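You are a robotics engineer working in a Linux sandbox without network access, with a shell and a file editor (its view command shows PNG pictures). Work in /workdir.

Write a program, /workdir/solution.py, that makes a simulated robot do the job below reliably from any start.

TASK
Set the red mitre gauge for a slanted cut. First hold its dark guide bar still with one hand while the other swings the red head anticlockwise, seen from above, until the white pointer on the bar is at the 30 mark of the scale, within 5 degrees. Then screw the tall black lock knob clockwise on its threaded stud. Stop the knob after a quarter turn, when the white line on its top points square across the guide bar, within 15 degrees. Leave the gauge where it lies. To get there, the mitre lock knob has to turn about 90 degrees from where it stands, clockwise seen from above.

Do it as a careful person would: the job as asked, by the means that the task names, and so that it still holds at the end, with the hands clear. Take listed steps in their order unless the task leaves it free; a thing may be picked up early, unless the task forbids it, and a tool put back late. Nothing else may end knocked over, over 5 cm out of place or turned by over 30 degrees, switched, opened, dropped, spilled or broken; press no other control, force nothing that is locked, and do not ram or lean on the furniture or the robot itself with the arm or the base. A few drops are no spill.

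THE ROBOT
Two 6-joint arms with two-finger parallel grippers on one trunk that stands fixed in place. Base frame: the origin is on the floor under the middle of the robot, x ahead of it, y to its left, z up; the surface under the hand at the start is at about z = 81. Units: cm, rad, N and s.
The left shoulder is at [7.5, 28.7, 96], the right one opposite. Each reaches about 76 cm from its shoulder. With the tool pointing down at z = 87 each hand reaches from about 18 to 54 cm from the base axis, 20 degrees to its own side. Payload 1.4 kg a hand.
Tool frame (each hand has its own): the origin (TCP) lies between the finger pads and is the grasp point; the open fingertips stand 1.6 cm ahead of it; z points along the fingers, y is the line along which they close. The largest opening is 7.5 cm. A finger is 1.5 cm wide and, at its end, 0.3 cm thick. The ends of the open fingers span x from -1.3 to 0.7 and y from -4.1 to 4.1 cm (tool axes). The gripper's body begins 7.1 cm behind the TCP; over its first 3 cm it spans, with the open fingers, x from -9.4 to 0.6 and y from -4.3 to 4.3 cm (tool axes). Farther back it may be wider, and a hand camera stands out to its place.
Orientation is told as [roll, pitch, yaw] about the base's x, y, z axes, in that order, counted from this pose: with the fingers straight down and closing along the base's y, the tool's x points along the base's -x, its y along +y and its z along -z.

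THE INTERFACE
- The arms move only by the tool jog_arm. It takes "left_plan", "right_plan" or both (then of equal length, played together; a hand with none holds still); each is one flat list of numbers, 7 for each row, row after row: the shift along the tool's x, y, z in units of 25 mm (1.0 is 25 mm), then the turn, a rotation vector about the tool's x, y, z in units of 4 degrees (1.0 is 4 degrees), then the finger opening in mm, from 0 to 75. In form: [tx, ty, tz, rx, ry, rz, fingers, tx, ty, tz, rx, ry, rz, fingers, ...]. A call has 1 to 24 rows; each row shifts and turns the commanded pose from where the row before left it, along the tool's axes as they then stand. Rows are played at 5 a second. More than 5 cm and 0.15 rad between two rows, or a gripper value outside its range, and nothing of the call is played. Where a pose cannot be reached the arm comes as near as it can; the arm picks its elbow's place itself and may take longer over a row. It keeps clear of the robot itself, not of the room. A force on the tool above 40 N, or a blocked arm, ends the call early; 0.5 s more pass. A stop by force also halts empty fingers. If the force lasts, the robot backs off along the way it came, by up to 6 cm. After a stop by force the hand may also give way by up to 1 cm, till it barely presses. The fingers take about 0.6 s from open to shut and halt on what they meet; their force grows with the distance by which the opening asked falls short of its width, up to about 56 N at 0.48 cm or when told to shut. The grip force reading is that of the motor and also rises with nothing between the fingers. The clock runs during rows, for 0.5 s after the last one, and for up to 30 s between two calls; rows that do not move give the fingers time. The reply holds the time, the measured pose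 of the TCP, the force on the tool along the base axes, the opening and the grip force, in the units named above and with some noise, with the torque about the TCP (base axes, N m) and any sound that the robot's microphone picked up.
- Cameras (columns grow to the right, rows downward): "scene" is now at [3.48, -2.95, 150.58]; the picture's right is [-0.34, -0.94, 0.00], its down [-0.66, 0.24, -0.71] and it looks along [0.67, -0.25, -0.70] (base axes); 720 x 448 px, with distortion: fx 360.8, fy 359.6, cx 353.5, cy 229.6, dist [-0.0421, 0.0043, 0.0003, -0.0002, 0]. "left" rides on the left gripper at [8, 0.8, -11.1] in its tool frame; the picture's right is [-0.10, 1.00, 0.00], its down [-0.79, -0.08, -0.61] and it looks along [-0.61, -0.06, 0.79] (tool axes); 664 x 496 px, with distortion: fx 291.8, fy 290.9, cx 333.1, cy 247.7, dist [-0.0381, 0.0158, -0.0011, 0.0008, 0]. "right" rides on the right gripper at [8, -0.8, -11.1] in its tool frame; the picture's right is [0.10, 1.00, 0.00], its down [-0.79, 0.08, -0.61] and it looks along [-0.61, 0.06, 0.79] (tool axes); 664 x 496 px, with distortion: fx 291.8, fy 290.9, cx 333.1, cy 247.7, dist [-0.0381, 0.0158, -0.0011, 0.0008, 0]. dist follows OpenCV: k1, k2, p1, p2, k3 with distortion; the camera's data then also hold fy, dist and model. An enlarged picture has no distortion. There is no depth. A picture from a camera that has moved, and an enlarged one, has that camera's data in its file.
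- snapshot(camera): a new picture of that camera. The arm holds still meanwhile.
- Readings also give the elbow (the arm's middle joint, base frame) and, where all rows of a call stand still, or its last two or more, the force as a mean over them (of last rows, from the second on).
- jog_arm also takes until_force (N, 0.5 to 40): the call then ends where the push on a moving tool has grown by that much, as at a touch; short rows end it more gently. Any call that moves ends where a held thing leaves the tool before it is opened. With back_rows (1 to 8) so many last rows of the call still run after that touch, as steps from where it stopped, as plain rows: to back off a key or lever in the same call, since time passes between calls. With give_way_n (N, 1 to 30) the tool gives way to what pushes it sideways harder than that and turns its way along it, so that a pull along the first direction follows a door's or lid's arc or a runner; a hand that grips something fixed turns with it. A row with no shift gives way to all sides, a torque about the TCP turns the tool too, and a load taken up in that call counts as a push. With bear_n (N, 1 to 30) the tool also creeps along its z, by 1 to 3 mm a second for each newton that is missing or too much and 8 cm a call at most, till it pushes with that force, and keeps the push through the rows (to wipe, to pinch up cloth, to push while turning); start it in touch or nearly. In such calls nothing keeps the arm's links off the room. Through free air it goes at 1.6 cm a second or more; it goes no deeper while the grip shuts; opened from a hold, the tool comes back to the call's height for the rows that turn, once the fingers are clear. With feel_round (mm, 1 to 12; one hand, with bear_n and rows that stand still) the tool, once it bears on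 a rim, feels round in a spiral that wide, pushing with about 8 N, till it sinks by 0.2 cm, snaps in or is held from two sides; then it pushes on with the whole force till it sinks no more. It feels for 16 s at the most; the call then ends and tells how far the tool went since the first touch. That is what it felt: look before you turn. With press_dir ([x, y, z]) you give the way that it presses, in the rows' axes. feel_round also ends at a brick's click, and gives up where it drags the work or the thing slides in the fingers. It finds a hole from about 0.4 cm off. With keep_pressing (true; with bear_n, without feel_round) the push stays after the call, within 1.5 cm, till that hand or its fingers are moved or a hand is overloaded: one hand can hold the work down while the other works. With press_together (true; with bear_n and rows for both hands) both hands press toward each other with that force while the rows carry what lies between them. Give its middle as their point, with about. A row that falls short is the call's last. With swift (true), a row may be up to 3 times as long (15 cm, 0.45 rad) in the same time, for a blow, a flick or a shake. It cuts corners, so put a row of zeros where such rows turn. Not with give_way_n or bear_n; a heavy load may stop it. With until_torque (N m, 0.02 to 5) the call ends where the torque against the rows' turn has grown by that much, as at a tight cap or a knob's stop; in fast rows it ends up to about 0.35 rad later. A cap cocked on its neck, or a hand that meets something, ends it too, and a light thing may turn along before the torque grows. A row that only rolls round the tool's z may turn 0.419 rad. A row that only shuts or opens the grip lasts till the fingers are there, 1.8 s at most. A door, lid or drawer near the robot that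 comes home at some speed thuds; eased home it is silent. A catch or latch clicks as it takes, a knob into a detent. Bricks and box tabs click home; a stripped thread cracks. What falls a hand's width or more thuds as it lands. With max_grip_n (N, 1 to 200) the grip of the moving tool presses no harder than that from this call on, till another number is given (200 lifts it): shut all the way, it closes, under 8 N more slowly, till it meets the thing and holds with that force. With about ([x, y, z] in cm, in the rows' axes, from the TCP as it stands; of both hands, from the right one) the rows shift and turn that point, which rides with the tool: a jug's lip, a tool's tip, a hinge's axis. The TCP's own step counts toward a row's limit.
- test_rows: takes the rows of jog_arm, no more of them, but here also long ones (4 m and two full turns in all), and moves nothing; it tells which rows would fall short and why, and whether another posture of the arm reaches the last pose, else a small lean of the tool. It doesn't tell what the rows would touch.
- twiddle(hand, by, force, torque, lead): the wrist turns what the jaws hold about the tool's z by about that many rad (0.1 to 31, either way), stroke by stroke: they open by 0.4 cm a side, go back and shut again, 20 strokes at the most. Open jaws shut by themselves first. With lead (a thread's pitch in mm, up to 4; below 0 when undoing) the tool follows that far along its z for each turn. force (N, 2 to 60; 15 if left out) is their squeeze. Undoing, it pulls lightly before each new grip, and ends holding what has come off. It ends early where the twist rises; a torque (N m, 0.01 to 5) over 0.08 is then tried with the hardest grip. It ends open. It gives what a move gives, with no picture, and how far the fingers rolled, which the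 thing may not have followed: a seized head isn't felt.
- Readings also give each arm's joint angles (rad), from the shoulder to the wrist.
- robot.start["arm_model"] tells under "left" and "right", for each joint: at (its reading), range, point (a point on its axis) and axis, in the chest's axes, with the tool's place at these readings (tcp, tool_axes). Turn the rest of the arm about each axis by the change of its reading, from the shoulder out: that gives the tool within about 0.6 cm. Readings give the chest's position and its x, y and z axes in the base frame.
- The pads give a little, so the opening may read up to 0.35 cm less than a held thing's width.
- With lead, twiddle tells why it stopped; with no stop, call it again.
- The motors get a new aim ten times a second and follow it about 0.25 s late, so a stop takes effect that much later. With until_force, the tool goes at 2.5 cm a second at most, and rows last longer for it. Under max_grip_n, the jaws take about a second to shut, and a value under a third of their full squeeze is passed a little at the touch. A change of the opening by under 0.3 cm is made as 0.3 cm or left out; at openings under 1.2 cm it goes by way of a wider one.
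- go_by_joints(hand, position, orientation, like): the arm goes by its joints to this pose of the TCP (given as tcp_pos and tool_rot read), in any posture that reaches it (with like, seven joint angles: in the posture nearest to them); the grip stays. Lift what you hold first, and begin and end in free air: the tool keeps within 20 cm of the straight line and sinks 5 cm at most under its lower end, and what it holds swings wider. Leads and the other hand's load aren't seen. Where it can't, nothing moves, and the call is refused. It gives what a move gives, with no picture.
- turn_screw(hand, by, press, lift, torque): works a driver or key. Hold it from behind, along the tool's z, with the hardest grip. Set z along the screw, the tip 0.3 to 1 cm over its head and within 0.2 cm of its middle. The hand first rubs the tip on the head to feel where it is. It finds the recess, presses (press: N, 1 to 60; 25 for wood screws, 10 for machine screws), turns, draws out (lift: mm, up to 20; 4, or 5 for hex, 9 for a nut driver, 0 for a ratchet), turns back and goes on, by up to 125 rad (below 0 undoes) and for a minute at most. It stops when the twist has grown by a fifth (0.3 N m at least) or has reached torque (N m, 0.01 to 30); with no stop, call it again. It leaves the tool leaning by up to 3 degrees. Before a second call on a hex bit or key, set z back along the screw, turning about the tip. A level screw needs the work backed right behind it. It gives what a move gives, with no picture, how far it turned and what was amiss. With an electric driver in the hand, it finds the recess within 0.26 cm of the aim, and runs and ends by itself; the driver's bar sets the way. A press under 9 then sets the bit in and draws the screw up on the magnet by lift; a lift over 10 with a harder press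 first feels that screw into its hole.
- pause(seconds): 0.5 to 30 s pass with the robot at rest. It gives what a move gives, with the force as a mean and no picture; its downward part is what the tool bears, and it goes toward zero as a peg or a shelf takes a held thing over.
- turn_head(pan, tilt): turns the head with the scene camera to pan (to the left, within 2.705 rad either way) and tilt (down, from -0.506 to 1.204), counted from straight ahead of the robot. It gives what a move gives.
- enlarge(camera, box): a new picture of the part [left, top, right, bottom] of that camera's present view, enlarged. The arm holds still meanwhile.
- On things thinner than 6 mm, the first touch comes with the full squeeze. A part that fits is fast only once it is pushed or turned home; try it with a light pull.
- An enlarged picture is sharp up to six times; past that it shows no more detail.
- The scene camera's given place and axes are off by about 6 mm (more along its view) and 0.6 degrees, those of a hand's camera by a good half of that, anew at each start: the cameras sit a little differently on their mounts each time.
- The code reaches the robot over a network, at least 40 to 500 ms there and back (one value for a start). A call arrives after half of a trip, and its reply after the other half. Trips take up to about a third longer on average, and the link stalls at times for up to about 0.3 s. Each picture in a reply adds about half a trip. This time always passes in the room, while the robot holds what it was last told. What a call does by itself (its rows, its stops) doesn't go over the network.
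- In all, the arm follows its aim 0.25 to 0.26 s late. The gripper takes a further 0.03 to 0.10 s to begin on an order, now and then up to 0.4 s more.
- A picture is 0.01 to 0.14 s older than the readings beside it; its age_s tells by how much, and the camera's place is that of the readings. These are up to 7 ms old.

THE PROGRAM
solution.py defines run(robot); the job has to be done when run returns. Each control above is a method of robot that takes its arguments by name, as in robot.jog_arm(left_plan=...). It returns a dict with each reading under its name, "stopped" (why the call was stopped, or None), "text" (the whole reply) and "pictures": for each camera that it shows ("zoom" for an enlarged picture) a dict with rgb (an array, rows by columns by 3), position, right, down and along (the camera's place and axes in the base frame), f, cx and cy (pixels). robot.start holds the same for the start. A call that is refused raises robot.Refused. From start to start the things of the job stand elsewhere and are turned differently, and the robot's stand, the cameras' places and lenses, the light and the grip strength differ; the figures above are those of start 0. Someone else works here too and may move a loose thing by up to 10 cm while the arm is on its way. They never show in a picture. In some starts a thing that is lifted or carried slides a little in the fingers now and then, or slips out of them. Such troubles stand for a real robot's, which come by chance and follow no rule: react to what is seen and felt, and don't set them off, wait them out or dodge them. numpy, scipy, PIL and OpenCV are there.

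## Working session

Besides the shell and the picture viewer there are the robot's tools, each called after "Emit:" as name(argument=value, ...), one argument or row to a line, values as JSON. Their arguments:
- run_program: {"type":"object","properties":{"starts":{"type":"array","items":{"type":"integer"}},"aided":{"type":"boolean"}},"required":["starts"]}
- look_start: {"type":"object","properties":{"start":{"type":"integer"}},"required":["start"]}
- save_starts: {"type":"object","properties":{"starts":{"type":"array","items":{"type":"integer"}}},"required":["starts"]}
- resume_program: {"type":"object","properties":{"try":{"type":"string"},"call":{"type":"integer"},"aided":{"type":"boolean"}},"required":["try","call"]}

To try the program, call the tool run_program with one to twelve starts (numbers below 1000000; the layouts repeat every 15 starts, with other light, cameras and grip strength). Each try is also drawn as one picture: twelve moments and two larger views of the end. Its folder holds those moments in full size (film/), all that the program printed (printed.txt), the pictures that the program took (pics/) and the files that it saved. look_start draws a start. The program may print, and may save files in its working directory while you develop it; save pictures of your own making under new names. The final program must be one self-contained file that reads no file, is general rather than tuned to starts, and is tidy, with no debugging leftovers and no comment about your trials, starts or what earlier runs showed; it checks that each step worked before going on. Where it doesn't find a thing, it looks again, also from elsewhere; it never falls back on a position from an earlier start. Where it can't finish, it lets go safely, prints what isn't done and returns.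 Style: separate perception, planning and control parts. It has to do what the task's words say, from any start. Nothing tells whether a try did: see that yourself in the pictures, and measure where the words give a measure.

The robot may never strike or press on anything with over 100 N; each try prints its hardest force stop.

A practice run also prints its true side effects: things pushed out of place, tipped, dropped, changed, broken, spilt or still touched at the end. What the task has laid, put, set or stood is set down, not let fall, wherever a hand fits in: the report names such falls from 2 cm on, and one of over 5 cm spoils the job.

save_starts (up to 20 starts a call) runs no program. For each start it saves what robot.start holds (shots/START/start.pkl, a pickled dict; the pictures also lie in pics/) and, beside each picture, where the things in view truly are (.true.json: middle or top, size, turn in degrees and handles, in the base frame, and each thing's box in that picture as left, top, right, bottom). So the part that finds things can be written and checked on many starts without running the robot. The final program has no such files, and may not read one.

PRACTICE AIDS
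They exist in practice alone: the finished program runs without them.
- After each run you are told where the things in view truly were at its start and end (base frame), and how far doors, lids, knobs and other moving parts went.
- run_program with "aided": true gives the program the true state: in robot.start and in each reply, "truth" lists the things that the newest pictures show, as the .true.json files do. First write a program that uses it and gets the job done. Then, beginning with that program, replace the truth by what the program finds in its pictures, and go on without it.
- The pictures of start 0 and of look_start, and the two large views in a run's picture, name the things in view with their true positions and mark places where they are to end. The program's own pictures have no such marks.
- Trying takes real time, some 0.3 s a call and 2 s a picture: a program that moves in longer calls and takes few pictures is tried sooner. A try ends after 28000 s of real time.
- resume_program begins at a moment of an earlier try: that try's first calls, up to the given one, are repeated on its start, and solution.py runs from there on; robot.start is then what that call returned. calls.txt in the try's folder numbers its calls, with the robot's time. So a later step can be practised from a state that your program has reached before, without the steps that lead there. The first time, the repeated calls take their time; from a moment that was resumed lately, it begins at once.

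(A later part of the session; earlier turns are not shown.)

Emit:
run_program(
  starts=[0,4,7,14],
)

```text
start 0: the program ran to its end; ended at 454 s after 248 calls; force stops 0; side effects: none; picture: runs/010_start0/film.png
truly, at the start (base frame, cm): mitre gauge middle [56.6, -0.1, 81.4], turned 176.0 degrees; mitre head middle [59.2, -0.3, 83.4], turned to 0.0 degrees (shut 0.0, open 45.0); mitre lock knob middle [63.1, -0.6, 87.0], turned to 0.0 degrees (shut 0.0, open 120.0); sharpener crank middle [50.9, -30.0, 89.7], turned to 0.0 degrees (shut 0.0, open 360.0); mitre fence middle [55.9, -0.1, 84.4], slid to 0.0 (shut 0.0, open 5.0); left fence knob middle [59.5, -3.9, 84.8], turned to 120.0 degrees (shut 0.0, open 120.0); shavings drawer middle [57.0, -29.5, 82.8], slid to 0.0 (shut 0.0, open 4.0); right fence knob middle [60.0, 3.2, 84.8], turned to 120.0 degrees (shut 0.0, open 120.0); pencil middle [30.0, 50.0, 81.4], turned -90.0 degrees
truly, at the end (base frame, cm): mitre gauge middle [56.9, 0.1, 81.4], turned 175.0 degrees; mitre head middle [59.3, 0.7, 83.4], turned to 31.1 degrees (shut 0.0, open 45.0); mitre lock knob middle [63.4, -0.5, 87.0], turned to 92.1 degrees (shut 0.0, open 120.0); pencil middle [30.0, 50.0, 81.4], turned -90.0 degrees; sharpener crank middle [50.9, -30.0, 89.7], turned to 0.0 degrees (shut 0.0, open 360.0); short pine board middle [40.0, -60.0, 81.9], turned -88.0 degrees; shavings drawer middle [57.0, -29.5, 82.8], slid to 0.0 (shut 0.0, open 4.0); small white panel middle [63.5, 44.0, 83.4], turned -92.0 degrees; large white panel middle [63.0, 45.0, 81.8], turned -89.0 degrees; steel rod middle [64.0, -43.2, 81.5], turned -5.0 degrees; steel flat bar middle [64.0, -49.0, 81.3], turned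 2.0 degrees; sanding block middle [62.0, -63.0, 82.5], turned -70.0 degrees
truly, parts that move: mitre head turns from 0 (shut) to 45 (open) degrees: 0 at the start, 0 to 31.2 on the way, 31.1 at the end; mitre lock knob turns from 0 (shut) to 120 (open) degrees: 0 at the start, 0 to 92.1 on the way, 92.1 at the end; sharpener crank turns from 0 (shut) to 360 (open) degrees: 0 at the start, 0 to 0 on the way, 0 at the end; mitre fence slides from 0 (shut) to 50 (open) mm: 0 at the start, 0 to 0 on the way, 0 at the end; left fence knob turns from 0 (shut) to 120 (open) degrees: 120 at the start, 120 to 120 on the way, 120 at the end; shavings drawer slides from 0 (shut) to 40 (open) mm: 0 at the start, 0 to 0 on the way, 0 at the end; right fence knob turns from 0 (shut) to 120 (open) degrees: 120 at the start, 120 to 120 on the way, 120 at the end; blue tape hook slides from 0 (shut) to 40 (open) mm: -0 at the start, -0 to -0 on the way, -0 at the end
0.03 0.08 1.02] [-0.2 -0.8 -0.2] F [-2.0, -0.3, 2.4] T [-0.04, 0.02, -0.02] gap 5.42 0.0 []
shut r at [-5.12  0.63  7.58] lag [-0.03  0.02  0.6 ] [-0.5 -0.6 -0.1] F [-7.4, -1.7, 1.3] T [-0.05, -0.23, -0.1] gap 2.55 26.7 []
screwed r at [-4.98  0.24  7.64] lag [0.01 0.19 0.68] [-0.5 -1.3  2.3] F [1.5, 0.5, 1.7] T [-0.16, -0.29, 0.21] gap 2.55 26.7 []
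        l at [14.7  -0.37  1.96] lag [0.35 0.38 0.75] [ 0.6 -1.3 -0.2] F [0.1, 0.5, 1.6] T [0.18, 0.01, -0.13] gap 1.85 55.9 []
survey (array([58.16,  0.41, 79.73]), array([176.3 ,  30.43]), 429, 76, np.float64(0.85)) 73.745721569938
plan knob [30.43 90.  ] r at[14.8  0.1  1.7] yaw180 p0.60 l0.10 sl0.10 c0.61 | l at[0.7 0.3 7.8] yaw-158 p1.20 l0.00 sl0.00 c2.96 room 4.3
look right [ 0.02  0.31 -0.12] [ 0.87 -0.07  0.39] 350 0.83 [0.07 0.07 0.08]
look right [0.03 0.07 0.04] [ 0.08 -0.08  0.  ] 289 0.81 [0.06 0.06 0.1 ]
look right [ 0.06 -0.17 -0.07] [ 0.28 -0.4  -0.21] 234 0.86 [0.06 0.05 0.12]
arrived r at [14.77  0.16  2.87] lag [0.13 0.05 0.75] [ 0.7 -0.2  0.2] F [0.7, 0.5, 1.9] T [0.01, 0.09, 0.06] gap 4.58 0.1 []
down 0.3 held -0.01 r at [14.79 -0.    2.17] lag [0.13 0.16 0.74] [ 0.7 -0.3  0.3] F [0.4, 0.0, 2.0] T [-0.01, 0.05, 0.06] gap 4.58 0.0 []
down -0.2 held 0.43 r at [14.76 -0.03  2.1 ] lag [0.15 0.14 1.17] [ 0.5 -0.7  0.2] F [0.1, -0.3, 3.3] T [-0.08, 0.06, 0.0] gap 4.58 0.1 []
shut r at [14.74  0.    2.1 ] lag [0.17 0.1  0.84] [ 0.3 -0.7  0.2] F [-2.7, -3.2, 2.3] T [-0.04, -0.01, 0.03] gap 1.85 56.4 []
look left [-0.08  0.41  0.3 ] [ 0.48 -0.21 -0.04] 60 0.62 [0.6  0.42 0.22]
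rejected 51 0.5368421052631579
in place? (array([ 0.13,  0.04, -0.15]), 230, np.float64(0.8070175438596491))
rejected 44 0.4536082474226804
in place? (array([ 0.14,  0.04, -0.15]), 215, np.float64(0.849802371541502))
arrived l at [-5.1  -0.52  7.94] lag [0.23 0.35 0.91] [-0.2 -1.   0.2] F [6.3, -1.2, 0.6] T [0.05, 0.09, 0.0] gap 5.35 0.1 []
shut l at [-5.05 -0.5   7.81] lag [0.18 0.33 0.78] [-0.4 -0.9  0.3] F [-2.6, 0.8, 1.0] T [0.03, -0.03, 0.03] gap 2.55 27.6 []
screwed l at [-5.24 -0.62  7.76] lag [0.16 0.31 0.75] [ 0.1 -1.   0.8] F [-11.3, 2.2, 1.5] T [0.29, -0.26, 0.14] gap 2.55 28.7 []
        r at [14.71  0.01  2.11] lag [0.2  0.09 0.85] [ 0.  -0.8  0.2] F [-2.2, -2.0, 2.3] T [-0.23, 0.07, -0.01] gap 1.85 55.9 []
survey (array([58.16,  0.42, 79.76]), array([175.96,  30.52]), 431, 77, np.float64(0.86)) 92.88287265082056
Done: the head is at 30.5 degrees; its mark is 30.
Done: the knob is at 92.9 degrees; its mark is 90.

start 4: the program ran to its end; ended at 238 s after 117 calls; force stops 0; side effects: none; picture: runs/010_start4/film.png
truly, at the start (base frame, cm): mitre gauge middle [37.8, -21.3, 81.4], turned -148.0 degrees; mitre head middle [39.9, -20.0, 83.4], turned to 0.0 degrees (shut 0.0, open 45.0); mitre lock knob middle [43.3, -17.9, 87.0], turned to 0.0 degrees (shut 0.0, open 120.0); pencil middle [30.0, 30.0, 81.4], turned -90.0 degrees; sharpener crank middle [50.9, -50.0, 89.7], turned to 0.0 degrees (shut 0.0, open 360.0); mitre fence middle [37.1, -21.7, 84.4], slid to 0.0 (shut 0.0, open 5.0); left fence knob middle [42.3, -22.7, 84.8], turned to 120.0 degrees (shut 0.0, open 120.0); right fence knob middle [38.5, -16.6, 84.8], turned to 120.0 degrees (shut 0.0, open 120.0); shavings drawer middle [57.0, -49.5, 82.8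], slid to 0.0 (shut 0.0, open 4.0); blue tape hook middle [51.4, 54.9, 82.8], slid to -0.0 (shut 0.0, open 4.0); small white panel middle [63.5, 24.0, 83.4], turned -92.0 degrees; large white panel middle [63.0, 25.0, 81.8], turned -89.0 degrees; blue tape lock middle [54.9, 54.1, 82.8], slid to 0.0 (shut 0.0, open 0.7); blue tape measure middle [54.5, 57.7, 83.0], turned -80.0 degrees; short pine board middle [40.0, -80.0, 81.9], turned -88.0 degrees; steel rod middle [64.0, -63.2, 81.5], turned -5.0 degrees
truly, at the end (base frame, cm): mitre gauge middle [37.9, -21.4, 81.4], turned -149.0 degrees; mitre head middle [39.6, -19.5, 83.4], turned to 28.4 degrees (shut 0.0, open 45.0); mitre lock knob middle [43.5, -18.1, 87.0], turned to 92.9 degrees (shut 0.0, open 120.0); pencil middle [30.0, 30.0, 81.4], turned -90.0 degrees; sharpener crank middle [50.9, -50.0, 89.7], turned to 0.0 degrees (shut 0.0, open 360.0); mitre fence middle [37.9, -22.3, 84.4], slid to 0.0 (shut 0.0, open 5.0); left fence knob middle [43.0, -20.9, 84.8], turned to 120.0 degrees (shut 0.0, open 120.0); blue tape hook middle [51.4, 54.9, 82.8], slid to -0.0 (shut 0.0, open 4.0); right fence knob middle [36.8, -17.2, 84.8], turned to 120.0 degrees (shut 0.0, open 120.0); blue tape lock middle [54.9, 54.1, 82.8], slid to 0.0 (shut 0.0, open 0.7); blue tape measure middle [54.5, 57.7, 83.0], turned -80.0 degrees; shavings drawer middle [57.0, -49.5, 82.8], slid to 0.0 (shut 0.0, open 4.0); short pine board middle [40.0, -80.0, 81.9], turned -88.0 degrees; large white panel middle [63.0, 25.0, 81.8], turned -89.0 degrees; small white panel middle [63.5, 24.0, 83.4], turned -92.0 degrees
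truly, parts that move: mitre head turns from 0 (shut) to 45 (open) degrees: 0 at the start, 0 to 29.6 on the way, 28.4 at the end; mitre lock knob turns from 0 (shut) to 120 (open) degrees: 0 at the start, 0 to 92.9 on the way, 92.9 at the end; sharpener crank turns from 0 (shut) to 360 (open) degrees: 0 at the start, 0 to 0 on the way, 0 at the end; mitre fence slides from 0 (shut) to 50 (open) mm: 0 at the start, 0 to 0 on the way, 0 at the end; left fence knob turns from 0 (shut) to 120 (open) degrees: 120 at the start, 120 to 120 on the way, 120 at the end; right fence knob turns from 0 (shut) to 120 (open) degrees: 120 at the start, 120 to 120 on the way, 120 at the end; shavings drawer slides from 0 (shut) to 40 (open) mm: 0 at the start, 0 to 0 on the way, 0 at the end; blue tape hook slides from 0 (shut) to 40 (open) mm: -0 at the start, -0 to -0 on the way, -0 at the end
d l at [-5.2  -0.58  8.29] lag [-0.11 -0.22  0.98] [-0.7 -0.2 -0.3] F [0.4, -1.7, 2.1] T [0.06, 0.04, 0.04] gap 5.36 0.0 []
shut l at [-5.22 -0.61  8.09] lag [-0.11 -0.18  0.78] [-0.7 -0.1 -0.2] F [-1.4, 2.9, 1.4] T [-0.07, 0.08, -0.06] gap 2.58 31.4 []
screwed l at [-5.71 -0.37  7.99] lag [-0.02 -0.36  0.7 ] [-1.2 -0.4  0.4] F [-6.2, 4.6, -0.2] T [-0.07, 0.02, 0.17] gap 2.58 31.2 []
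        r at [14.4  -0.06  1.81] lag [0.25 0.12 0.34] [ 0.  -0.4 -0.4] F [-1.8, -0.7, 5.1] T [-0.04, -0.06, 0.01] gap 1.86 50.9 []
survey (array([ 38.87, -21.5 ,  81.98]), array([-148.82,   28.26]), 540, 159, np.float64(0.91)) 47.040417894676565
plan knob [28.26 90.  ] r at[14.5 -0.   1.7] yaw180 p0.30 l0.00 sl0.00 c0.12 | l at[ 0.6 -0.2  8.1] yaw158 p0.90 l0.00 sl0.90 c1.00 room 5.4
look right [ 0.2   0.09 -0.12] [-0.01 -0.16 -0.19] 383 0.86 [0.08 0.11 0.09]
look right [-0.13 -0.14  0.07] [0.1  0.02 0.  ] 280 0.89 [0.06 0.06 0.08]
look right [-0.01 -0.02  0.05] [-0.12  0.06  0.11] 218 0.87 [0.06 0.05 0.09]
arrived r at [14.41 -0.08  2.73] lag [0.26 0.07 0.25] [ 0.2 -0.2 -0.1] F [0.9, -1.5, 3.7] T [0.0, 0.08, -0.01] gap 4.56 0.1 []
down 0.3 held -0.03 r at [14.42 -0.09  2.  ] lag [0.25 0.08 0.21] [ 0.2 -0.2 -0.1] F [0.0, -0.6, 4.0] T [0.0, 0.06, 0.02] gap 4.56 0.0 []
down -0.2 held 0.30 r at [14.41 -0.07  1.83] lag [0.28 0.07 0.54] [ 0.1 -0.3 -0.1] F [-1.0, 0.5, 7.8] T [-0.1, -0.11, -0.02] gap 4.56 0.0 []
shut r at [14.4  -0.02  1.83] lag [0.31 0.03 0.34] [ 0.1 -0.3 -0.1] F [-1.6, 0.1, 4.8] T [-0.04, -0.1, 0.02] gap 1.86 51.2 []
look left [ 0.11 -0.01  0.06] [-0.13 -0.09 -0.14] 278 0.76 [0.12 0.09 0.05]
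look left [ 0.13  0.09 -0.08] [0.1  0.02 0.29] 273 0.75 [0.12 0.08 0.05]
look left [-0.17 -0.17  0.01] [ 0.11  0.01 -0.15] 258 0.78 [0.11 0.07 0.05]
arrived l at [-5.26 -0.65  8.21] lag [-0.27  0.16  0.33] [-0.  -0.1  0.1] F [-4.3, 5.0, -0.8] T [0.0, 0.01, 0.04] gap 5.36 0.2 []
shut l at [-5.28 -0.37  8.36] lag [-0.11 -0.07  0.48] [-0.5 -0.2 -0. ] F [-2.7, 4.1, -0.4] T [-0.17, -0.17, 0.03] gap 2.58 31.2 []
screwed l at [-5.63 -0.23  8.27] lag [-0.19 -0.29  0.38] [-0.7 -0.1  0.4] F [-9.7, 6.4, -0.8] T [-0.1, -0.05, 0.18] gap 2.58 31.6 []
        r at [14.38 -0.01  1.85] lag [0.33 0.04 0.35] [ 0.1 -0.4 -0.4] F [-1.9, -0.5, 5.0] T [-0.08, -0.12, 0.01] gap 1.86 51.2 []
survey (array([ 38.93, -21.54,  82.02]), array([-149.35,   28.4 ]), 542, 159, np.float64(0.92)) 93.30002554919879
Done: the head is at 28.4 degrees; its mark is 30.
Done: the knob is at 93.3 degrees; its mark is 90.

start 7: the program ran to its end; ended at 348 s after 180 calls; force stops 0; side effects: none; picture: runs/010_start7/film.png
truly, at the start (base frame, cm): mitre gauge middle [46.9, 1.3, 81.4], turned 148.0 degrees; mitre head middle [49.1, 0.0, 83.4], turned to 0.0 degrees (shut 0.0, open 45.0); mitre lock knob middle [52.5, -2.1, 87.0], turned to 0.0 degrees (shut 0.0, open 120.0); mitre fence middle [46.3, 1.7, 84.4], slid to 0.0 (shut 0.0, open 5.0); sharpener crank middle [50.9, -30.0, 89.7], turned to 0.0 degrees (shut 0.0, open 360.0); left fence knob middle [47.7, -3.4, 84.8], turned to 120.0 degrees (shut 0.0, open 120.0); right fence knob middle [51.5, 2.7, 84.8], turned to 120.0 degrees (shut 0.0, open 120.0); shavings drawer middle [57.0, -29.5, 82.8], slid to 0.0 (shut 0.0, open 4.0); pencil middle [30.0, 50.0, 81.4], turned -90.0 degrees
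truly, at the end (base frame, cm): mitre gauge middle [47.1, 1.5, 81.4], turned 147.0 degrees; mitre head middle [49.5, 0.8, 83.4], turned to 29.7 degrees (shut 0.0, open 45.0); mitre lock knob middle [52.6, -2.1, 87.0], turned to 92.0 degrees (shut 0.0, open 120.0); pencil middle [30.0, 50.0, 81.4], turned -90.0 degrees; sharpener crank middle [50.9, -30.0, 89.7], turned to 0.0 degrees (shut 0.0, open 360.0); short pine board middle [40.0, -60.0, 81.9], turned -88.0 degrees; shavings drawer middle [57.0, -29.5, 82.8], slid to 0.0 (shut 0.0, open 4.0); small white panel middle [63.5, 44.0, 83.4], turned -92.0 degrees; large white panel middle [63.0, 45.0, 81.8], turned -89.0 degrees; steel rod middle [64.0, -43.2, 81.5], turned -5.0 degrees; steel flat bar middle [64.0, -49.0, 81.3], turned 2.0 degrees; sanding block middle [62.0, -63.0, 82.5], turned -70.0 degrees
truly, parts that move: mitre head turns from 0 (shut) to 45 (open) degrees: 0 at the start, 0 to 30.2 on the way, 29.7 at the end; mitre lock knob turns from 0 (shut) to 120 (open) degrees: 0 at the start, 0 to 92 on the way, 92 at the end; mitre fence slides from 0 (shut) to 50 (open) mm: 0 at the start, 0 to 0 on the way, -0 at the end; sharpener crank turns from 0 (shut) to 360 (open) degrees: 0 at the start, 0 to 0 on the way, 0 at the end; left fence knob turns from 0 (shut) to 120 (open) degrees: 120 at the start, 120 to 120 on the way, 120 at the end; right fence knob turns from 0 (shut) to 120 (open) degrees: 120 at the start, 120 to 120 on the way, 120 at the end; shavings drawer slides from 0 (shut) to 40 (open) mm: 0 at the start, 0 to 0 on the way, 0 at the end; blue tape hook slides from 0 (shut) to 40 (open) mm: -0 at the start, -0 to -0 on the way, -0 at the end
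rived r at [-5.69  0.49  8.39] lag [-0.07  0.22  0.65] [ 0.5 -0.1 -0.1] F [1.4, 1.6, 2.5] T [-0.02, 0.12, -0.04] gap 5.38 0.1 []
shut r at [-5.82  0.59  8.17] lag [-0.01  0.07  0.43] [ 0.3 -0.2 -0.3] F [2.8, 1.8, 2.6] T [-0.11, 0.42, 0.0] gap 2.76 31.2 []
screwed r at [-5.18  0.51  8.27] lag [-0.15  0.22  0.48] [1.5 0.7 0.8] F [-7.9, -5.1, 0.0] T [0.31, 0.01, 0.09] gap 2.69 27.5 []
        l at [14.67  0.12  1.84] lag [ 0.08 -0.2   0.66] [-0.6 -0.3 -0.1] F [-0.9, -0.7, 5.0] T [-0.05, -0.02, -0.03] gap 1.86 52.7 []
survey (array([48.42,  1.77, 80.72]), array([147.08,  30.06]), 479, 132, np.float64(0.81)) 47.23412770857466
plan knob [30.06 90.  ] l at[14.6 -0.   1.6] yaw180 p0.45 l0.00 sl0.00 c0.20 | r at[-0.4  0.2  8.3] yaw-22 p0.60 l0.00 sl0.60 c0.58 room 6.4
look left [ 0.1   0.04 -0.  ] [-0.1   0.12  0.12] 397 0.85 [0.1  0.08 0.1 ]
look left [-0.02  0.04  0.04] [0.05 0.   0.15] 277 0.8 [0.07 0.06 0.08]
look left [ 0.03 -0.   -0.06] [ 0.07 -0.19 -0.29] 195 0.73 [0.07 0.11 0.12]
arrived l at [14.61 -0.01  2.75] lag [ 0.18 -0.14  0.46] [-0.3 -0.4  0.1] F [-0.3, 0.4, 1.1] T [0.04, 0.06, 0.04] gap 4.56 0.0 []
down 0.3 held -0.06 l at [14.73 -0.06  2.  ] lag [ 0.12 -0.04  0.4 ] [-0.2 -0.4  0.1] F [0.3, -0.5, 1.8] T [-0.01, 0.1, 0.03] gap 4.56 0.1 []
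down -0.2 held 0.30 l at [14.66 -0.06  1.86] lag [ 0.19 -0.08  0.76] [-0.2 -0.5  0.1] F [-1.3, -0.5, 7.0] T [-0.09, 0.16, 0.05] gap 4.55 0.0 []
shut l at [14.67  0.05  1.83] lag [ 0.11 -0.17  0.53] [-0.5 -0.3  0.2] F [-2.5, -0.3, 3.5] T [0.1, -0.09, 0.1] gap 1.86 52.7 []
look right [ 0.07 -0.03  0.1 ] [-0.24 -0.02 -0.14] 348 0.83 [0.11 0.08 0.09]
look right [0.01 0.02 0.01] [-0.09 -0.02 -0.01] 339 0.81 [0.1  0.08 0.08]
look right [ 0.02 -0.13 -0.04] [ 0.07 -0.1  -0.08] 307 0.8 [0.08 0.07 0.06]
arrived r at [-5.71  0.28  8.18] lag [-0.01 -0.07  0.47] [ 0.5 -0.2  0. ] F [1.6, -0.6, 0.7] T [0.02, 0.03, 0.05] gap 5.39 0.1 []
shut r at [-5.69  0.25  8.13] lag [-0.01 -0.04  0.42] [ 0.4 -0.1  0.1] F [-5.0, -2.7, -0.3] T [0.11, -0.07, 0.03] gap 2.58 26.0 []
screwed r at [-5.46  0.19  8.19] lag [ 0.14 -0.1   0.4 ] [-0.2 -0.4  1.2] F [3.2, 1.4, 2.1] T [-0.08, 0.01, 0.27] gap 2.58 26.2 []
        l at [14.65  0.05  1.83] lag [ 0.13 -0.18  0.53] [-0.5 -0.3  0.2] F [-2.3, 0.4, 3.4] T [0.02, -0.11, 0.04] gap 1.86 53.0 []
survey (array([48.41,  1.71, 80.73]), array([147.33,  29.87]), 482, 130, np.float64(0.81)) 90.94478312310886
Done: the head is at 29.9 degrees; its mark is 30.
Done: the knob is at 90.9 degrees; its mark is 90.

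start 14: the program ran to its end; ended at 405 s after 199 calls; force stops 0; side effects: none; picture: runs/010_start14/film.png
truly, at the start (base frame, cm): mitre gauge middle [57.7, -18.2, 81.4], turned -86.0 degrees; mitre head middle [57.5, -15.6, 83.4], turned to 0.0 degrees (shut 0.0, open 45.0); mitre lock knob middle [57.2, -11.7, 87.0], turned to 0.0 degrees (shut 0.0, open 120.0); pencil middle [35.0, 30.0, 81.4], turned -90.0 degrees; right fence knob middle [53.9, -15.3, 84.8], turned to 120.0 degrees (shut 0.0, open 120.0); mitre fence middle [57.7, -18.9, 84.4], slid to 0.0 (shut 0.0, open 5.0); left fence knob middle [61.1, -14.8, 84.8], turned to 120.0 degrees (shut 0.0, open 120.0); sharpener crank middle [55.9, -50.0, 89.7], turned to 0.0 degrees (shut 0.0, open 360.0)
truly, at the end (base frame, cm): mitre gauge middle [58.8, -18.0, 81.4], turned -84.0 degrees; mitre head middle [57.8, -15.7, 83.4], turned to 29.0 degrees (shut 0.0, open 45.0); mitre lock knob middle [58.2, -11.5, 87.0], turned to 92.2 degrees (shut 0.0, open 120.0); pencil middle [35.0, 30.0, 81.4], turned -90.0 degrees; sharpener crank middle [55.9, -50.0, 89.7], turned to 0.0 degrees (shut 0.0, open 360.0); shavings drawer middle [62.0, -49.5, 82.8], slid to 0.0 (shut 0.0, open 4.0); blue tape measure middle [59.5, 57.7, 83.0], turned -80.0 degrees; right fence knob middle [54.5, -17.3, 84.8], turned to 120.0 degrees (shut 0.0, open 120.0); mitre fence middle [59.7, -18.4, 84.4], slid to -0.0 (shut 0.0, open 5.0)
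truly, parts that move: mitre head turns from 0 (shut) to 45 (open) degrees: 0 at the start, -0.2 to 29.5 on the way, 29 at the end; mitre lock knob turns from 0 (shut) to 120 (open) degrees: 0 at the start, 0 to 92.2 on the way, 92.2 at the end; right fence knob turns from 0 (shut) to 120 (open) degrees: 120 at the start, 120 to 120 on the way, 120 at the end; mitre fence slides from 0 (shut) to 50 (open) mm: 0 at the start, 0 to 0 on the way, -0 at the end; left fence knob turns from 0 (shut) to 120 (open) degrees: 120 at the start, 120 to 120 on the way, 120 at the end; sharpener crank turns from 0 (shut) to 360 (open) degrees: 0 at the start, 0 to 0 on the way, 0 at the end; blue tape hook slides from 0 (shut) to 40 (open) mm: -0 at the start, -0 to -0 on the way, -0 at the end; blue tape lock slides from 0 (shut) to 7 (open) mm: 0 at the start, 0 to 0 on the way, 0 at the end
 [-0.11 -0.15  0.02] 318 0.89 [0.05 0.04 0.05]
arrived r at [10.74 -0.3   2.66] lag [ 0.   -0.21  0.43] [ 0.  -0.6 -0.2] F [0.8, -0.1, 0.3] T [0.03, 0.01, 0.06] gap 4.62 0.1 []
down 0.3 held 0.53 r at [10.75 -0.    2.51] lag [ 0.17 -0.2   0.98] [ 0.  -1.2 -0.1] F [-2.0, -0.5, 0.2] T [0.02, 0.0, 0.03] gap 4.62 0.1 []
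shut r at [10.73 -0.36  2.62] lag [-0.18 -0.21  0.64] [ 0.1 -0.3 -0.5] F [-1.8, 0.3, 0.4] T [-0.01, 0.08, 0.0] gap 0.0 38.2 []
Starting the step again: the right hand does not hold the bar.
survey (array([ 60.22, -16.36,  80.26]), array([-83.3 ,  28.73]), 478, 134, np.float64(0.8)) 63.33815714709776
plan knob [28.73 90.  ] r at[12.5 -0.2  1.8] yaw-0 p-0.00 l0.20 sl0.20 c2.68 | l at[ 0.3 -0.7  7.8] yaw112 p1.20 l0.00 sl0.00 c2.75 room 4.4
look right [-0.1   0.15 -0.18] [ 0.02 -0.71  0.37] 395 0.86 [0.06 0.1  0.06]
look right [-0.03  0.08  0.21] [ 0.12  0.39 -0.35] 139 0.93 [0.13 0.09 0.12]
look right [ 0.13 -0.03  0.2 ] [ 0.07  0.42 -0.2 ] 124 0.97 [0.12 0.08 0.19]
arrived r at [12.4  -0.31  2.91] lag [ 0.15 -0.14  1.21] [ 0.4 -1.2  0. ] F [4.5, -0.7, 1.6] T [0.05, 0.03, 0.0] gap 4.55 0.0 []
down 0.3 held -0.01 r at [12.39 -0.25  2.21] lag [ 0.09 -0.14  1.2 ] [ 0.4 -1.   0. ] F [-2.6, -0.2, 2.9] T [-0.03, 0.1, 0.01] gap 4.55 0.0 []
down -0.2 held 0.44 r at [12.37 -0.24  2.17] lag [ 0.   -0.13  1.65] [ 0.4 -1.   0. ] F [-5.2, -0.2, 3.2] T [-0.02, 0.11, -0.01] gap 4.55 0.7 []
shut r at [12.41 -0.26  2.01] lag [-0.01 -0.17  1.14] [ 0.4 -0.4 -0. ] F [1.8, -1.0, 2.7] T [0.01, 0.17, 0.01] gap 1.95 50.3 []
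look left [0.2  0.63 0.21] [-1.62 -0.22  0.64] 198 0.75 [0.16 0.23 0.16]
look left [-0.21 -0.13 -0.36] [ 0.67 -0.33 -0.43] 102 0.71 [0.15 0.15 0.13]
look left [-0.02 -0.08 -0.11] [ 0.08 -0.14  0.1 ] 89 0.79 [0.09 0.11 0.08]
arrived l at [-5.88 -0.51  8.  ] lag [ 0.2  -0.14  0.91] [-0.1 -0.7  0. ] F [-0.6, -0.2, 2.1] T [0.12, 0.05, -0.03] gap 5.35 0.0 []
shut l at [-5.99 -0.42  7.88] lag [ 0.27 -0.02  0.79] [-0.2 -0.6  0.2] F [-2.8, 1.5, 1.1] T [-0.05, -0.01, 0.02] gap 2.58 29.8 []
screwed l at [-6.15  0.    7.87] lag [ 0.39 -0.05  0.77] [ 0.  -1.   1.4] F [-6.6, 3.5, 0.7] T [0.06, -0.09, 0.19] gap 2.58 29.1 []
        r at [12.41 -0.24  2.04] lag [ 0.01 -0.17  1.17] [ 0.4 -0.5 -0.4] F [2.5, -0.5, 3.0] T [-0.04, 0.26, -0.01] gap 1.95 50.2 []
survey (array([ 60.28, -16.35,  80.28]), array([-83.87,  28.73]), 476, 137, np.float64(0.8)) 92.18573055518983
Done: the head is at 28.7 degrees; its mark is 30.
Done: the knob is at 92.2 degrees; its mark is 90.
```

```bash
cd /workdir; for s in 0 14; do echo == $s; grep -v "^down\|^    " runs/010_start$s/printed.txt | cut -c1-190 | sed 's/np.float64//g; s/array//g; s/ T \[.*gap/ gap/'; done
```

```text
== 0
survey (([57.87,  0.16, 79.77]), ([176.31,  -0.33]), 485, 97, (0.91)) -0.024867179135630146
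plan head [14.83 -0.02] r at[14.6  0.1  1.8] yaw180 p0.45 l0.10 sl0.10 c0.45 | l at[-1.9 -7.9  4.6] yaw160 p0.60 l-0.20 sl0.63 c2.62 room 3.0
look right [ 0.11  0.57 -0.95] [ 0.19 -1.48 -2.62] 396 0.88 [0.06 0.06 0.06]
look right [ 0.09 -0.01 -0.13] [-0.1  -0.36 -0.16] 276 0.77 [0.07 0.06 0.13]
look right [ 0.    0.02 -0.03] [-0.02 -0.23 -0.16] 235 0.75 [0.06 0.06 0.12]
arrived r at [14.62  0.2   2.94] lag [ 0.32 -0.15  0.7 ] [ 0.5 -0.7 -0. ] F [0.2, -0.6, 1.5] gap 4.58 0.1 []
shut r at [14.72  0.11  2.  ] lag [ 0.23 -0.16  0.71] [-0.1 -0.8  0.3] F [-0.5, -0.7, 2.3] gap 1.85 56.1 []
look left [ 0.45  0.98 -2.19] [ 3.19  1.89 -0.93] 385 0.84 [0.1  0.06 0.07]
look left [ 0.08 -0.08 -0.22] [0.25 0.09 0.06] 373 0.86 [0.08 0.04 0.05]
look left [ 0.11 -0.07  0.17] [-0.17 -0.19  0.08] 361 0.87 [0.07 0.04 0.04]
arrived l at [-3.4  -7.78  4.64] lag [0.23 0.14 0.57] [-0.7 -0.6 -0.2] F [-3.6, 2.6, 0.4] gap 0.0 42.6 []
pushed l at [-1.29 -8.03  3.49] lag [ 0.25  0.2  -0.64] [ 0.2  0.4 -0.1] F [6.2, -0.4, -1.9] gap 0.0 42.0 []
swing 5.8 [(([10.13,  0.74]), 144, (0.88)), (([6.11, 1.23]), 122, (0.79))]
pushed l at [-0.96 -8.05  3.56] lag [ 0.15  0.21 -0.57] [0.2 0.2 0. ] F [9.6, -2.9, -0.8] gap 0.0 42.4 []
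swing 11.8 [(([12.59,  0.71]), 147, (0.89)), (([8.43, 1.3 ]), 120, (0.77))]
pushed l at [-0.66 -8.15  3.52] lag [ 0.17  0.28 -0.62] [-0.1  0.2 -0. ] F [10.7, -3.0, -0.6] gap 0.0 42.4 []
swing 14.8 [(([14.69,  0.71]), 147, (0.88)), (([12.61,  1.33]), 117, (0.74))]
survey (([57.83,  0.21, 79.79]), ([176.32,  15.15]), 475, 95, (0.9)) 0.16337701587862374
plan head [30.    0.16] r at[14.8  0.1  1.7] yaw180 p0.60 l0.10 sl0.10 c0.61 | l at[-1.8 -7.4  4.6] yaw140 p0.60 l-0.40 sl0.71 c1.80 room 3.8
look right [-0.03 -0.    0.03] [-0.04  0.13  0.24] 368 0.83 [0.07 0.07 0.09]
look right [-0.01  0.04  0.03] [ 0.06 -0.    0.12] 283 0.75 [0.08 0.05 0.13]
look right [ 0.01 -0.03 -0.09] [ 0.05 -0.39 -0.18] 203 0.77 [0.07 0.05 0.11]
arrived r at [14.87  0.18  2.57] lag [-0.02  0.13  0.52] [ 0.7 -0.1  0.2] F [-3.7, -4.2, 1.9] gap 4.58 0.1 []
shut r at [14.82  0.14  2.04] lag [0.04 0.05 0.65] [ 0.2 -0.4  0.3] F [-1.4, -1.6, 1.2] gap 1.85 55.9 []
look left [-0.06  0.07 -0.28] [-0.12 -0.26  0.39] 268 0.79 [0.09 0.09 0.16]
look left [-0.07 -0.3  -0.03] [ 0.17  0.17 -0.27] 293 0.87 [0.1  0.09 0.09]
look left [0.25 0.1  0.06] [-0.14 -0.12  0.1 ] 275 0.86 [0.09 0.07 0.1 ]
arrived l at [-1.01 -8.02  4.57] lag [-0.18  0.31  0.38] [-0.4 -0.3 -0.2] F [-7.4, 1.8, -0.5] gap 0.0 42.7 []
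pushed l at [ 0.67 -7.61  3.7 ] lag [ 0.14  0.29 -0.54] [-0.2  0.4 -0. ] F [7.5, -1.5, -0.2] gap 0.0 42.1 []
swing 21.0 [(([21.75,  1.03]), 104, (0.85)), (([21.49,  0.95]), 157, (0.72))]
pushed l at [ 1.38 -7.48  3.63] lag [ 0.11  0.29 -0.63] [-0.2  0.4 -0.1] F [2.8, -0.2, -1.5] gap 0.0 42.6 []
swing 27.0 [(([27.33,  0.94]), 108, (0.9)), (([27.1 ,  0.83]), 167, (0.8))]
pushed l at [ 1.74 -7.39  3.65] lag [ 0.09  0.29 -0.62] [ 0.2  0.3 -0.2] F [6.9, -1.6, -0.3] gap 0.0 42.4 []
swing 30.0 [(([30.22,  0.95]), 112, (0.93)), (([29.91,  0.88]), 166, (0.81))]
survey (([57.79,  0.25, 79.82]), ([176.28,  30.67]), 443, 78, (0.89)) 0.6823587104557784
plan knob [30.67 30.45] l at[14.8 -0.1  1.7] yaw180 p0.75 l-0.20 sl0.20 c1.70 | r at[0.3 0.6 8.2] yaw-112 p1.05 l-0.10 sl0.10 c1.47 room 4.5
look left [-0.27  0.1   0.29] [ 0.38 -0.72  0.36] 294 0.88 [0.07 0.07 0.08]
look left [-0.1  -0.14 -0.02] [ 0.07 -0.09 -0.11] 284 0.93 [0.06 0.06 0.07]
look left [ 0.14  0.08 -0.02] [ 0.01 -0.11  0.21] 257 0.91 [0.07 0.05 0.07]
arrived l at [14.76 -0.27  2.77] lag [0.21 0.08 0.64] [-0.6 -0.3 -0. ] F [0.9, 0.3, 2.9] gap 4.55 0.1 []
shut l at [14.81 -0.27  2.23] lag [0.19 0.31 0.76] [-0.2 -0.5  0.2] F [-2.2, 2.1, 3.8] gap 1.89 56.0 []
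look right [0.06 0.05 0.04] [-0.34  1.67 -0.27] 234 0.72 [0.37 0.14 0.13]
look right [0.03 0.22 0.05] [-1.    0.12 -0.23] 109 0.81 [0.1  0.13 0.14]
look right [-0.15  0.21  0.14] [-0.49  0.07 -0.25] 128 0.81 [0.07 0.13 0.1 ]
arrived r at [-5.18  0.62  8.25] lag [-0.17  0.29  0.88] [ 0.1 -0.6  0.1] F [-2.4, -0.9, 1.1] gap 5.35 0.0 []
shut r at [-5.17  0.64  8.16] lag [-0.18  0.27  0.79] [ 0.2 -0.3  0.2] F [-6.4, -1.8, 1.3] gap 2.76 26.8 []
screwed r at [-4.89  0.01  8.23] lag [-0.15  0.62  0.87] [1.5 0.  1.4] F [0.4, -0.1, 2.3] gap 2.59 26.6 []
survey (([58.  ,  0.21, 79.76]), ([176.8 ,  30.38]), 434, 75, (0.86)) 32.61788196307613
plan knob [30.38 51.75] r at[14.8  0.1  1.7] yaw180 p0.60 l0.10 sl0.10 c0.61 | l at[ 0.7 -0.3  8. ] yaw158 p1.20 l0.10 sl0.10 c2.90 room 4.5
look right [ 0.18  0.24 -0.32] [ 1.35 -0.04  0.35] 348 0.86 [0.07 0.07 0.09]
look right [ 0.07 -0.03  0.  ] [0.17 0.16 0.  ] 284 0.83 [0.06 0.06 0.1 ]
look right [ 0.   -0.06 -0.02] [ 0.09 -0.19 -0.13] 229 0.87 [0.06 0.06 0.11]
arrived r at [14.78  0.16  2.79] lag [0.07 0.08 0.64] [ 0.4 -0.3  0.2] F [0.7, 0.1, 3.0] gap 4.58 0.1 []
shut r at [14.72  0.08  2.13] lag [0.14 0.04 0.77] [ 0.4 -0.5  0.2] F [0.4, 0.3, 2.0] gap 1.85 55.9 []
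look left [0.87 1.03 0.4 ] [ 0.31  2.39 -1.49] 97 0.67 [0.41 0.65 0.19]
look left [-0.23  0.08  0.05] [ 0.4   0.55 -0.82] 71 0.68 [0.27 0.41 0.14]
rejected 37 0.40217391304347827
in place? (([ 0.19,  0.01, -0.21]), 197, (0.8834080717488789))
arrived l at [-5.03 -0.53  8.18] lag [-0.01 -0.01  0.97] [-0.2 -0.9  0. ] F [0.5, -0.5, 2.1] gap 5.35 0.1 []
shut l at [-5.22 -0.77  8.21] lag [0.19 0.21 1.01] [-0.3 -1.3  0.4] F [-1.8, 1.2, 1.3] gap 2.73 28.3 []
screwed l at [-5.35 -0.73  8.36] lag [0.   0.06 1.21] [-0.9  0.5  1.2] F [-12.8, 1.4, 1.6] gap 2.66 26.9 []
survey (([57.97,  0.21, 79.76]), ([176.65,  30.5 ]), 433, 78, (0.86)) 53.35275681314127
plan knob [30.5  71.68] l at[14.8 -0.1  1.6] yaw180 p0.75 l-0.10 sl0.10 c0.98 | r at[-0.3  0.6  8. ] yaw-67 p1.05 l0.00 sl0.00 c1.15 room 5.1
look left [-0.03 -0.73 -0.38] [-0.21 -1.59  0.47] 263 0.89 [0.07 0.07 0.11]
look left [-0.12 -0.21 -0.07] [ 0.06 -0.13  0.03] 271 0.9 [0.08 0.07 0.11]
look left [ 0.05  0.05 -0.01] [ 0.03 -0.08  0.27] 258 0.93 [0.07 0.06 0.09]
arrived l at [14.81 -0.19  2.66] lag [0.2  0.1  0.59] [-0.5 -0.5 -0.2] F [0.3, 0.0, 2.4] gap 4.55 0.2 []
shut l at [14.82 -0.14  1.9 ] lag [0.21 0.16 0.71] [-0.4 -0.7 -0.1] F [-0.9, 0.6, 3.1] gap 1.85 56.0 []
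look right [-0.11 -0.45 -0.  ] [-0.03  0.1  -0.33] 259 0.73 [0.23 0.1  0.1 ]
look right [-0.07  0.24 -0.08] [-0.76  0.16 -0.4 ] 99 0.79 [0.12 0.14 0.15]
look right [-0.1   0.2   0.05] [-0.35 -0.05 -0.25] 132 0.75 [0.12 0.15 0.14]
arrived r at [-5.19  0.56  8.  ] lag [0.03 0.08 1.02] [-0.2 -0.8 -0.2] F [-2.0, -0.3, 2.4] gap 5.42 0.0 []
shut r at [-5.12  0.63  7.58] lag [-0.03  0.02  0.6 ] [-0.5 -0.6 -0.1] F [-7.4, -1.7, 1.3] gap 2.55 26.7 []
screwed r at [-4.98  0.24  7.64] lag [0.01 0.19 0.68] [-0.5 -1.3  2.3] F [1.5, 0.5, 1.7] gap 2.55 26.7 []
survey (([58.16,  0.41, 79.73]), ([176.3 ,  30.43]), 429, 76, (0.85)) 73.745721569938
plan knob [30.43 90.  ] r at[14.8  0.1  1.7] yaw180 p0.60 l0.10 sl0.10 c0.61 | l at[0.7 0.3 7.8] yaw-158 p1.20 l0.00 sl0.00 c2.96 room 4.3
look right [ 0.02  0.31 -0.12] [ 0.87 -0.07  0.39] 350 0.83 [0.07 0.07 0.08]
look right [0.03 0.07 0.04] [ 0.08 -0.08  0.  ] 289 0.81 [0.06 0.06 0.1 ]
look right [ 0.06 -0.17 -0.07] [ 0.28 -0.4  -0.21] 234 0.86 [0.06 0.05 0.12]
arrived r at [14.77  0.16  2.87] lag [0.13 0.05 0.75] [ 0.7 -0.2  0.2] F [0.7, 0.5, 1.9] gap 4.58 0.1 []
shut r at [14.74  0.    2.1 ] lag [0.17 0.1  0.84] [ 0.3 -0.7  0.2] F [-2.7, -3.2, 2.3] gap 1.85 56.4 []
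look left [-0.08  0.41  0.3 ] [ 0.48 -0.21 -0.04] 60 0.62 [0.6  0.42 0.22]
rejected 51 0.5368421052631579
in place? (([ 0.13,  0.04, -0.15]), 230, (0.8070175438596491))
rejected 44 0.4536082474226804
in place? (([ 0.14,  0.04, -0.15]), 215, (0.849802371541502))
arrived l at [-5.1  -0.52  7.94] lag [0.23 0.35 0.91] [-0.2 -1.   0.2] F [6.3, -1.2, 0.6] gap 5.35 0.1 []
shut l at [-5.05 -0.5   7.81] lag [0.18 0.33 0.78] [-0.4 -0.9  0.3] F [-2.6, 0.8, 1.0] gap 2.55 27.6 []
screwed l at [-5.24 -0.62  7.76] lag [0.16 0.31 0.75] [ 0.1 -1.   0.8] F [-11.3, 2.2, 1.5] gap 2.55 28.7 []
survey (([58.16,  0.42, 79.76]), ([175.96,  30.52]), 431, 77, (0.86)) 92.88287265082056
Done: the head is at 30.5 degrees; its mark is 30.
Done: the knob is at 92.9 degrees; its mark is 90.
== 14
survey (([ 59.19, -16.56,  80.25]), ([-86.03,  -0.09]), 485, 161, (0.82)) -2.684771113943037
plan head [30.   -2.68] r at[12.3 -0.2  1.9] yaw-0 p0.30 l0.20 sl0.20 c1.24 | l at[-2.1 -7.8  4.4] yaw-0 p0.90 l0.40 sl0.96 c1.65 room 3.6
look right [ 1.71  0.18 -1.14] [ 1.23  2.   -2.84] 367 0.84 [0.05 0.11 0.06]
look right [ 0.24  0.21 -0.22] [ 0.24 -0.1   0.24] 60 1.0 [0.17 0.33 0.29]
look right [ 0.1  -0.01  0.03] [ 0.04 -0.06  0.19] 61 1.0 [0.14 0.32 0.26]
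arrived r at [12.2  -0.47  3.  ] lag [0.03 0.12 0.83] [-0.1 -0.8  0.1] F [-5.1, 0.0, 0.9] gap 4.6 0.1 []
shut r at [12.22 -0.25  1.99] lag [-0.05  0.1   0.98] [-0.2 -0.8  0.5] F [-3.3, 0.6, 2.9] gap 1.88 50.0 []
look left [1.11 0.4  0.71] [-2.7  -1.01  0.88] 173 0.69 [0.07 0.13 0.09]
look left [-0.02  0.01 -0.01] [-0.33  0.09 -0.16] 186 0.68 [0.07 0.12 0.08]
look left [-0.09  0.01 -0.04] [-0.2   0.02 -0.11] 172 0.65 [0.06 0.1  0.07]
arrived l at [-3.35 -7.74  4.56] lag [0.24 0.11 0.7 ] [-0.5 -0.8 -0. ] F [-1.8, 2.7, 0.7] gap 0.0 38.5 []
pushed l at [ 0.54 -8.05  4.21] lag [0.17 0.44 0.37] [-0.1 -0.1 -0.2] F [-4.6, 4.7, 0.9] gap 0.0 38.7 []
rejected 123 0.5442477876106194
swing 21.0 [None, (([19.26,  0.94]), 59, (0.98))]
pushed l at [ 1.82 -7.91  4.3 ] lag [0.17 0.21 0.45] [ 0.1 -0.2 -0.5] F [-7.2, 10.8, 0.7] gap 0.0 38.8 []
rejected 131 0.5720524017467249
swing 27.0 [None, (([27.84,  1.02]), 61, (0.7))]
pushed l at [ 2.   -7.84  4.17] lag [0.16 0.32 0.33] [-0.3 -0.3 -0.2] F [-4.6, 7.7, 0.7] gap 0.0 38.2 []
rejected 124 0.5486725663716814
swing 30.0 [None, (([29.16,  1.11]), 58, (0.64))]
survey (([ 59.2 , -16.58,  80.31]), ([-85.89,  29.29]), 461, 136, (0.78)) 1.5833656821223867
plan knob [29.29 31.06] r at[12.6 -0.2  1.9] yaw-0 p-0.15 l0.20 sl0.20 c1.33 | l at[-0.3 -0.7  8. ] yaw68 p1.20 l-0.10 sl0.10 c2.06 room 5.7
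look right [-0.33 -0.38  0.3 ] [ 0.2  -0.33 -0.47] 401 0.86 [0.07 0.09 0.06]
look right [0.03 0.49 0.14] [ 0.09 -0.4   0.05] 166 0.91 [0.13 0.09 0.17]
look right [ 0.02 -0.09  0.06] [-0.01  0.   -0.1 ] 95 0.95 [0.12 0.1  0.19]
arrived r at [12.66 -0.36  2.88] lag [0.11 0.04 0.72] [-0.  -0.8  0.3] F [-2.9, 0.7, 1.2] gap 4.58 0.2 []
shut r at [12.64 -0.25  2.12] lag [-0.02  0.04  0.84] [-0.1 -0.7  0.1] F [-3.3, 0.9, 1.7] gap 1.9 50.5 []
look left [-0.65 -0.2  -0.11] [ 1.36 -1.42  0.62] 152 0.87 [0.16 0.25 0.16]
look left [-0.31 -0.15 -0.29] [ 0.68  0.37 -0.71] 120 0.79 [0.34 0.15 0.12]
look left [-0.03  0.03 -0.13] [-0.06 -0.49 -0.11] 92 0.75 [0.29 0.14 0.12]
arrived l at [-5.89 -0.63  7.98] lag [0.26 0.06 0.72] [-0.4 -0.4 -0.1] F [5.4, -3.1, -0.4] gap 5.38 0.0 []
shut l at [-5.8  -0.75  7.9 ] lag [ 0.15 -0.04  0.64] [-0.3 -0.5 -0.2] F [0.8, -1.5, 0.6] gap 2.75 28.7 []
screwed l at [-6.08 -0.25  7.87] lag [ 0.34 -0.01  0.62] [ 0.8 -2.1  0.7] F [-10.1, 4.7, 0.7] gap 2.65 28.9 []
survey (([ 59.44, -16.53,  80.26]), ([-85.99,  29.03]), 486, 138, (0.82)) 32.19357101014863
plan knob [29.03 90.  ] r at[12.6 -0.2  1.9] yaw-0 p-0.15 l0.20 sl0.20 c1.23 | l at[ 0.3 -0.7  8. ] yaw112 p1.20 l-0.10 sl0.10 c3.26 room 4.5
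look right [ 0.01 -0.44 -0.25] [ 0.19  0.22 -0.04] 395 0.88 [0.07 0.08 0.06]
look right [0.03 0.43 0.06] [ 0.12 -0.56  0.23] 142 0.8 [0.15 0.1  0.22]
look right [ 0.03 -0.06  0.1 ] [-0.09  0.   -0.15] 97 0.95 [0.12 0.11 0.18]
arrived r at [12.61 -0.5   2.43] lag [-0.09 -0.03 -0.34] [0.1 0.1 0.1] F [-6.7, 1.1, -0.6] gap 4.6 0.0 []
shut r at [12.52 -0.61  2.66] lag [-0.34  0.05  0.03] [0.3 0.5 0. ] F [-2.3, -0.1, 0.2] gap 0.0 33.9 []
Starting the step again: the right hand does not hold the bar.
survey (([ 59.72, -16.5 ,  80.24]), ([-84.77,  28.64]), 484, 138, (0.81)) 31.84296385640805
plan knob [28.64 60.92] r at[10.8 -0.1  1.9] yaw180 p0.45 l-0.20 sl0.20 c2.64 | l at[ 0.3 -0.7  8. ] yaw112 p1.20 l-0.10 sl0.10 c2.10 room 5.3
look right [ 0.07 -0.4  -0.11] [ 0.32  0.82 -0.33] 428 0.91 [0.07 0.06 0.07]
look right [ 0.02 -0.08  0.06] [0.05 0.03 0.25] 373 0.88 [0.06 0.04 0.05]
look right [ 0.01 -0.01  0.03] [-0.07 -0.07  0.03] 317 0.89 [0.05 0.03 0.06]
arrived r at [10.94 -0.3   2.99] lag [ 0.18 -0.28  0.91] [-0.  -1.2  0.3] F [-1.1, -0.3, 1.0] gap 4.62 0.0 []
shut r at [10.93 -0.29  2.03] lag [-0.04 -0.29  0.77] [ 0.1 -0.3 -0.3] F [-0.9, -1.5, 2.8] gap 1.93 49.7 []
look left [ 0.7 -0.3 -0.2] [-0.22 -0.84  1.11] 157 0.9 [0.31 0.21 0.21]
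look left [-0.22 -0.12 -0.11] [ 0.27  0.54 -0.53] 110 0.85 [0.34 0.09 0.11]
look left [-0.1   0.07 -0.08] [-0.3   0.02  0.  ] 108 0.84 [0.29 0.08 0.13]
arrived l at [-5.71 -0.68  7.92] lag [ 0.12 -0.11  0.8 ] [-0.6 -0.2 -0.3] F [-2.6, 1.9, 1.1] gap 5.35 0.1 []
shut l at [-5.59 -0.68  7.76] lag [ 0.14 -0.23  0.64] [-0.1 -0.3 -0.4] F [-4.7, 4.7, 1.5] gap 2.73 27.8 []
screwed l at [-5.85 -0.31  7.65] lag [ 0.34 -0.32  0.53] [ 0.7 -1.8  0.4] F [-2.1, -0.9, 0.2] gap 2.65 29.3 []
survey (([ 59.78, -16.44,  80.28]), ([-85.14,  28.63]), 481, 138, (0.81)) 63.421594738069984
plan knob [28.63 76.71] r at[10.8 -0.1  1.9] yaw180 p0.45 l-0.20 sl0.20 c2.58 | l at[ 0.3 -0.6  8.2] yaw112 p1.05 l0.10 sl1.05 c1.77 room 7.2
look right [-0.07  0.07 -0.01] [ 0.11  0.37 -0.02] 421 0.91 [0.07 0.05 0.06]
look right [-0.  -0.  -0.1] [ 0.01  0.01 -0.09] 325 0.84 [0.06 0.04 0.05]
look right [ 0.07 -0.06  0.08] [-0.11 -0.15  0.02] 318 0.89 [0.05 0.04 0.05]
arrived r at [10.74 -0.3   2.66] lag [ 0.   -0.21  0.43] [ 0.  -0.6 -0.2] F [0.8, -0.1, 0.3] gap 4.62 0.1 []
shut r at [10.73 -0.36  2.62] lag [-0.18 -0.21  0.64] [ 0.1 -0.3 -0.5] F [-1.8, 0.3, 0.4] gap 0.0 38.2 []
Starting the step again: the right hand does not hold the bar.
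survey (([ 60.22, -16.36,  80.26]), ([-83.3 ,  28.73]), 478, 134, (0.8)) 63.33815714709776
plan knob [28.73 90.  ] r at[12.5 -0.2  1.8] yaw-0 p-0.00 l0.20 sl0.20 c2.68 | l at[ 0.3 -0.7  7.8] yaw112 p1.20 l0.00 sl0.00 c2.75 room 4.4
look right [-0.1   0.15 -0.18] [ 0.02 -0.71  0.37] 395 0.86 [0.06 0.1  0.06]
look right [-0.03  0.08  0.21] [ 0.12  0.39 -0.35] 139 0.93 [0.13 0.09 0.12]
look right [ 0.13 -0.03  0.2 ] [ 0.07  0.42 -0.2 ] 124 0.97 [0.12 0.08 0.19]
arrived r at [12.4  -0.31  2.91] lag [ 0.15 -0.14  1.21] [ 0.4 -1.2  0. ] F [4.5, -0.7, 1.6] gap 4.55 0.0 []
shut r at [12.41 -0.26  2.01] lag [-0.01 -0.17  1.14] [ 0.4 -0.4 -0. ] F [1.8, -1.0, 2.7] gap 1.95 50.3 []
look left [0.2  0.63 0.21] [-1.62 -0.22  0.64] 198 0.75 [0.16 0.23 0.16]
look left [-0.21 -0.13 -0.36] [ 0.67 -0.33 -0.43] 102 0.71 [0.15 0.15 0.13]
look left [-0.02 -0.08 -0.11] [ 0.08 -0.14  0.1 ] 89 0.79 [0.09 0.11 0.08]
arrived l at [-5.88 -0.51  8.  ] lag [ 0.2  -0.14  0.91] [-0.1 -0.7  0. ] F [-0.6, -0.2, 2.1] gap 5.35 0.0 []
shut l at [-5.99 -0.42  7.88] lag [ 0.27 -0.02  0.79] [-0.2 -0.6  0.2] F [-2.8, 1.5, 1.1] gap 2.58 29.8 []
screwed l at [-6.15  0.    7.87] lag [ 0.39 -0.05  0.77] [ 0.  -1.   1.4] F [-6.6, 3.5, 0.7] gap 2.58 29.1 []
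survey (([ 60.28, -16.35,  80.28]), ([-83.87,  28.73]), 476, 137, (0.8)) 92.18573055518983
Done: the head is at 28.7 degrees; its mark is 30.
Done: the knob is at 92.2 degrees; its mark is 90.
```

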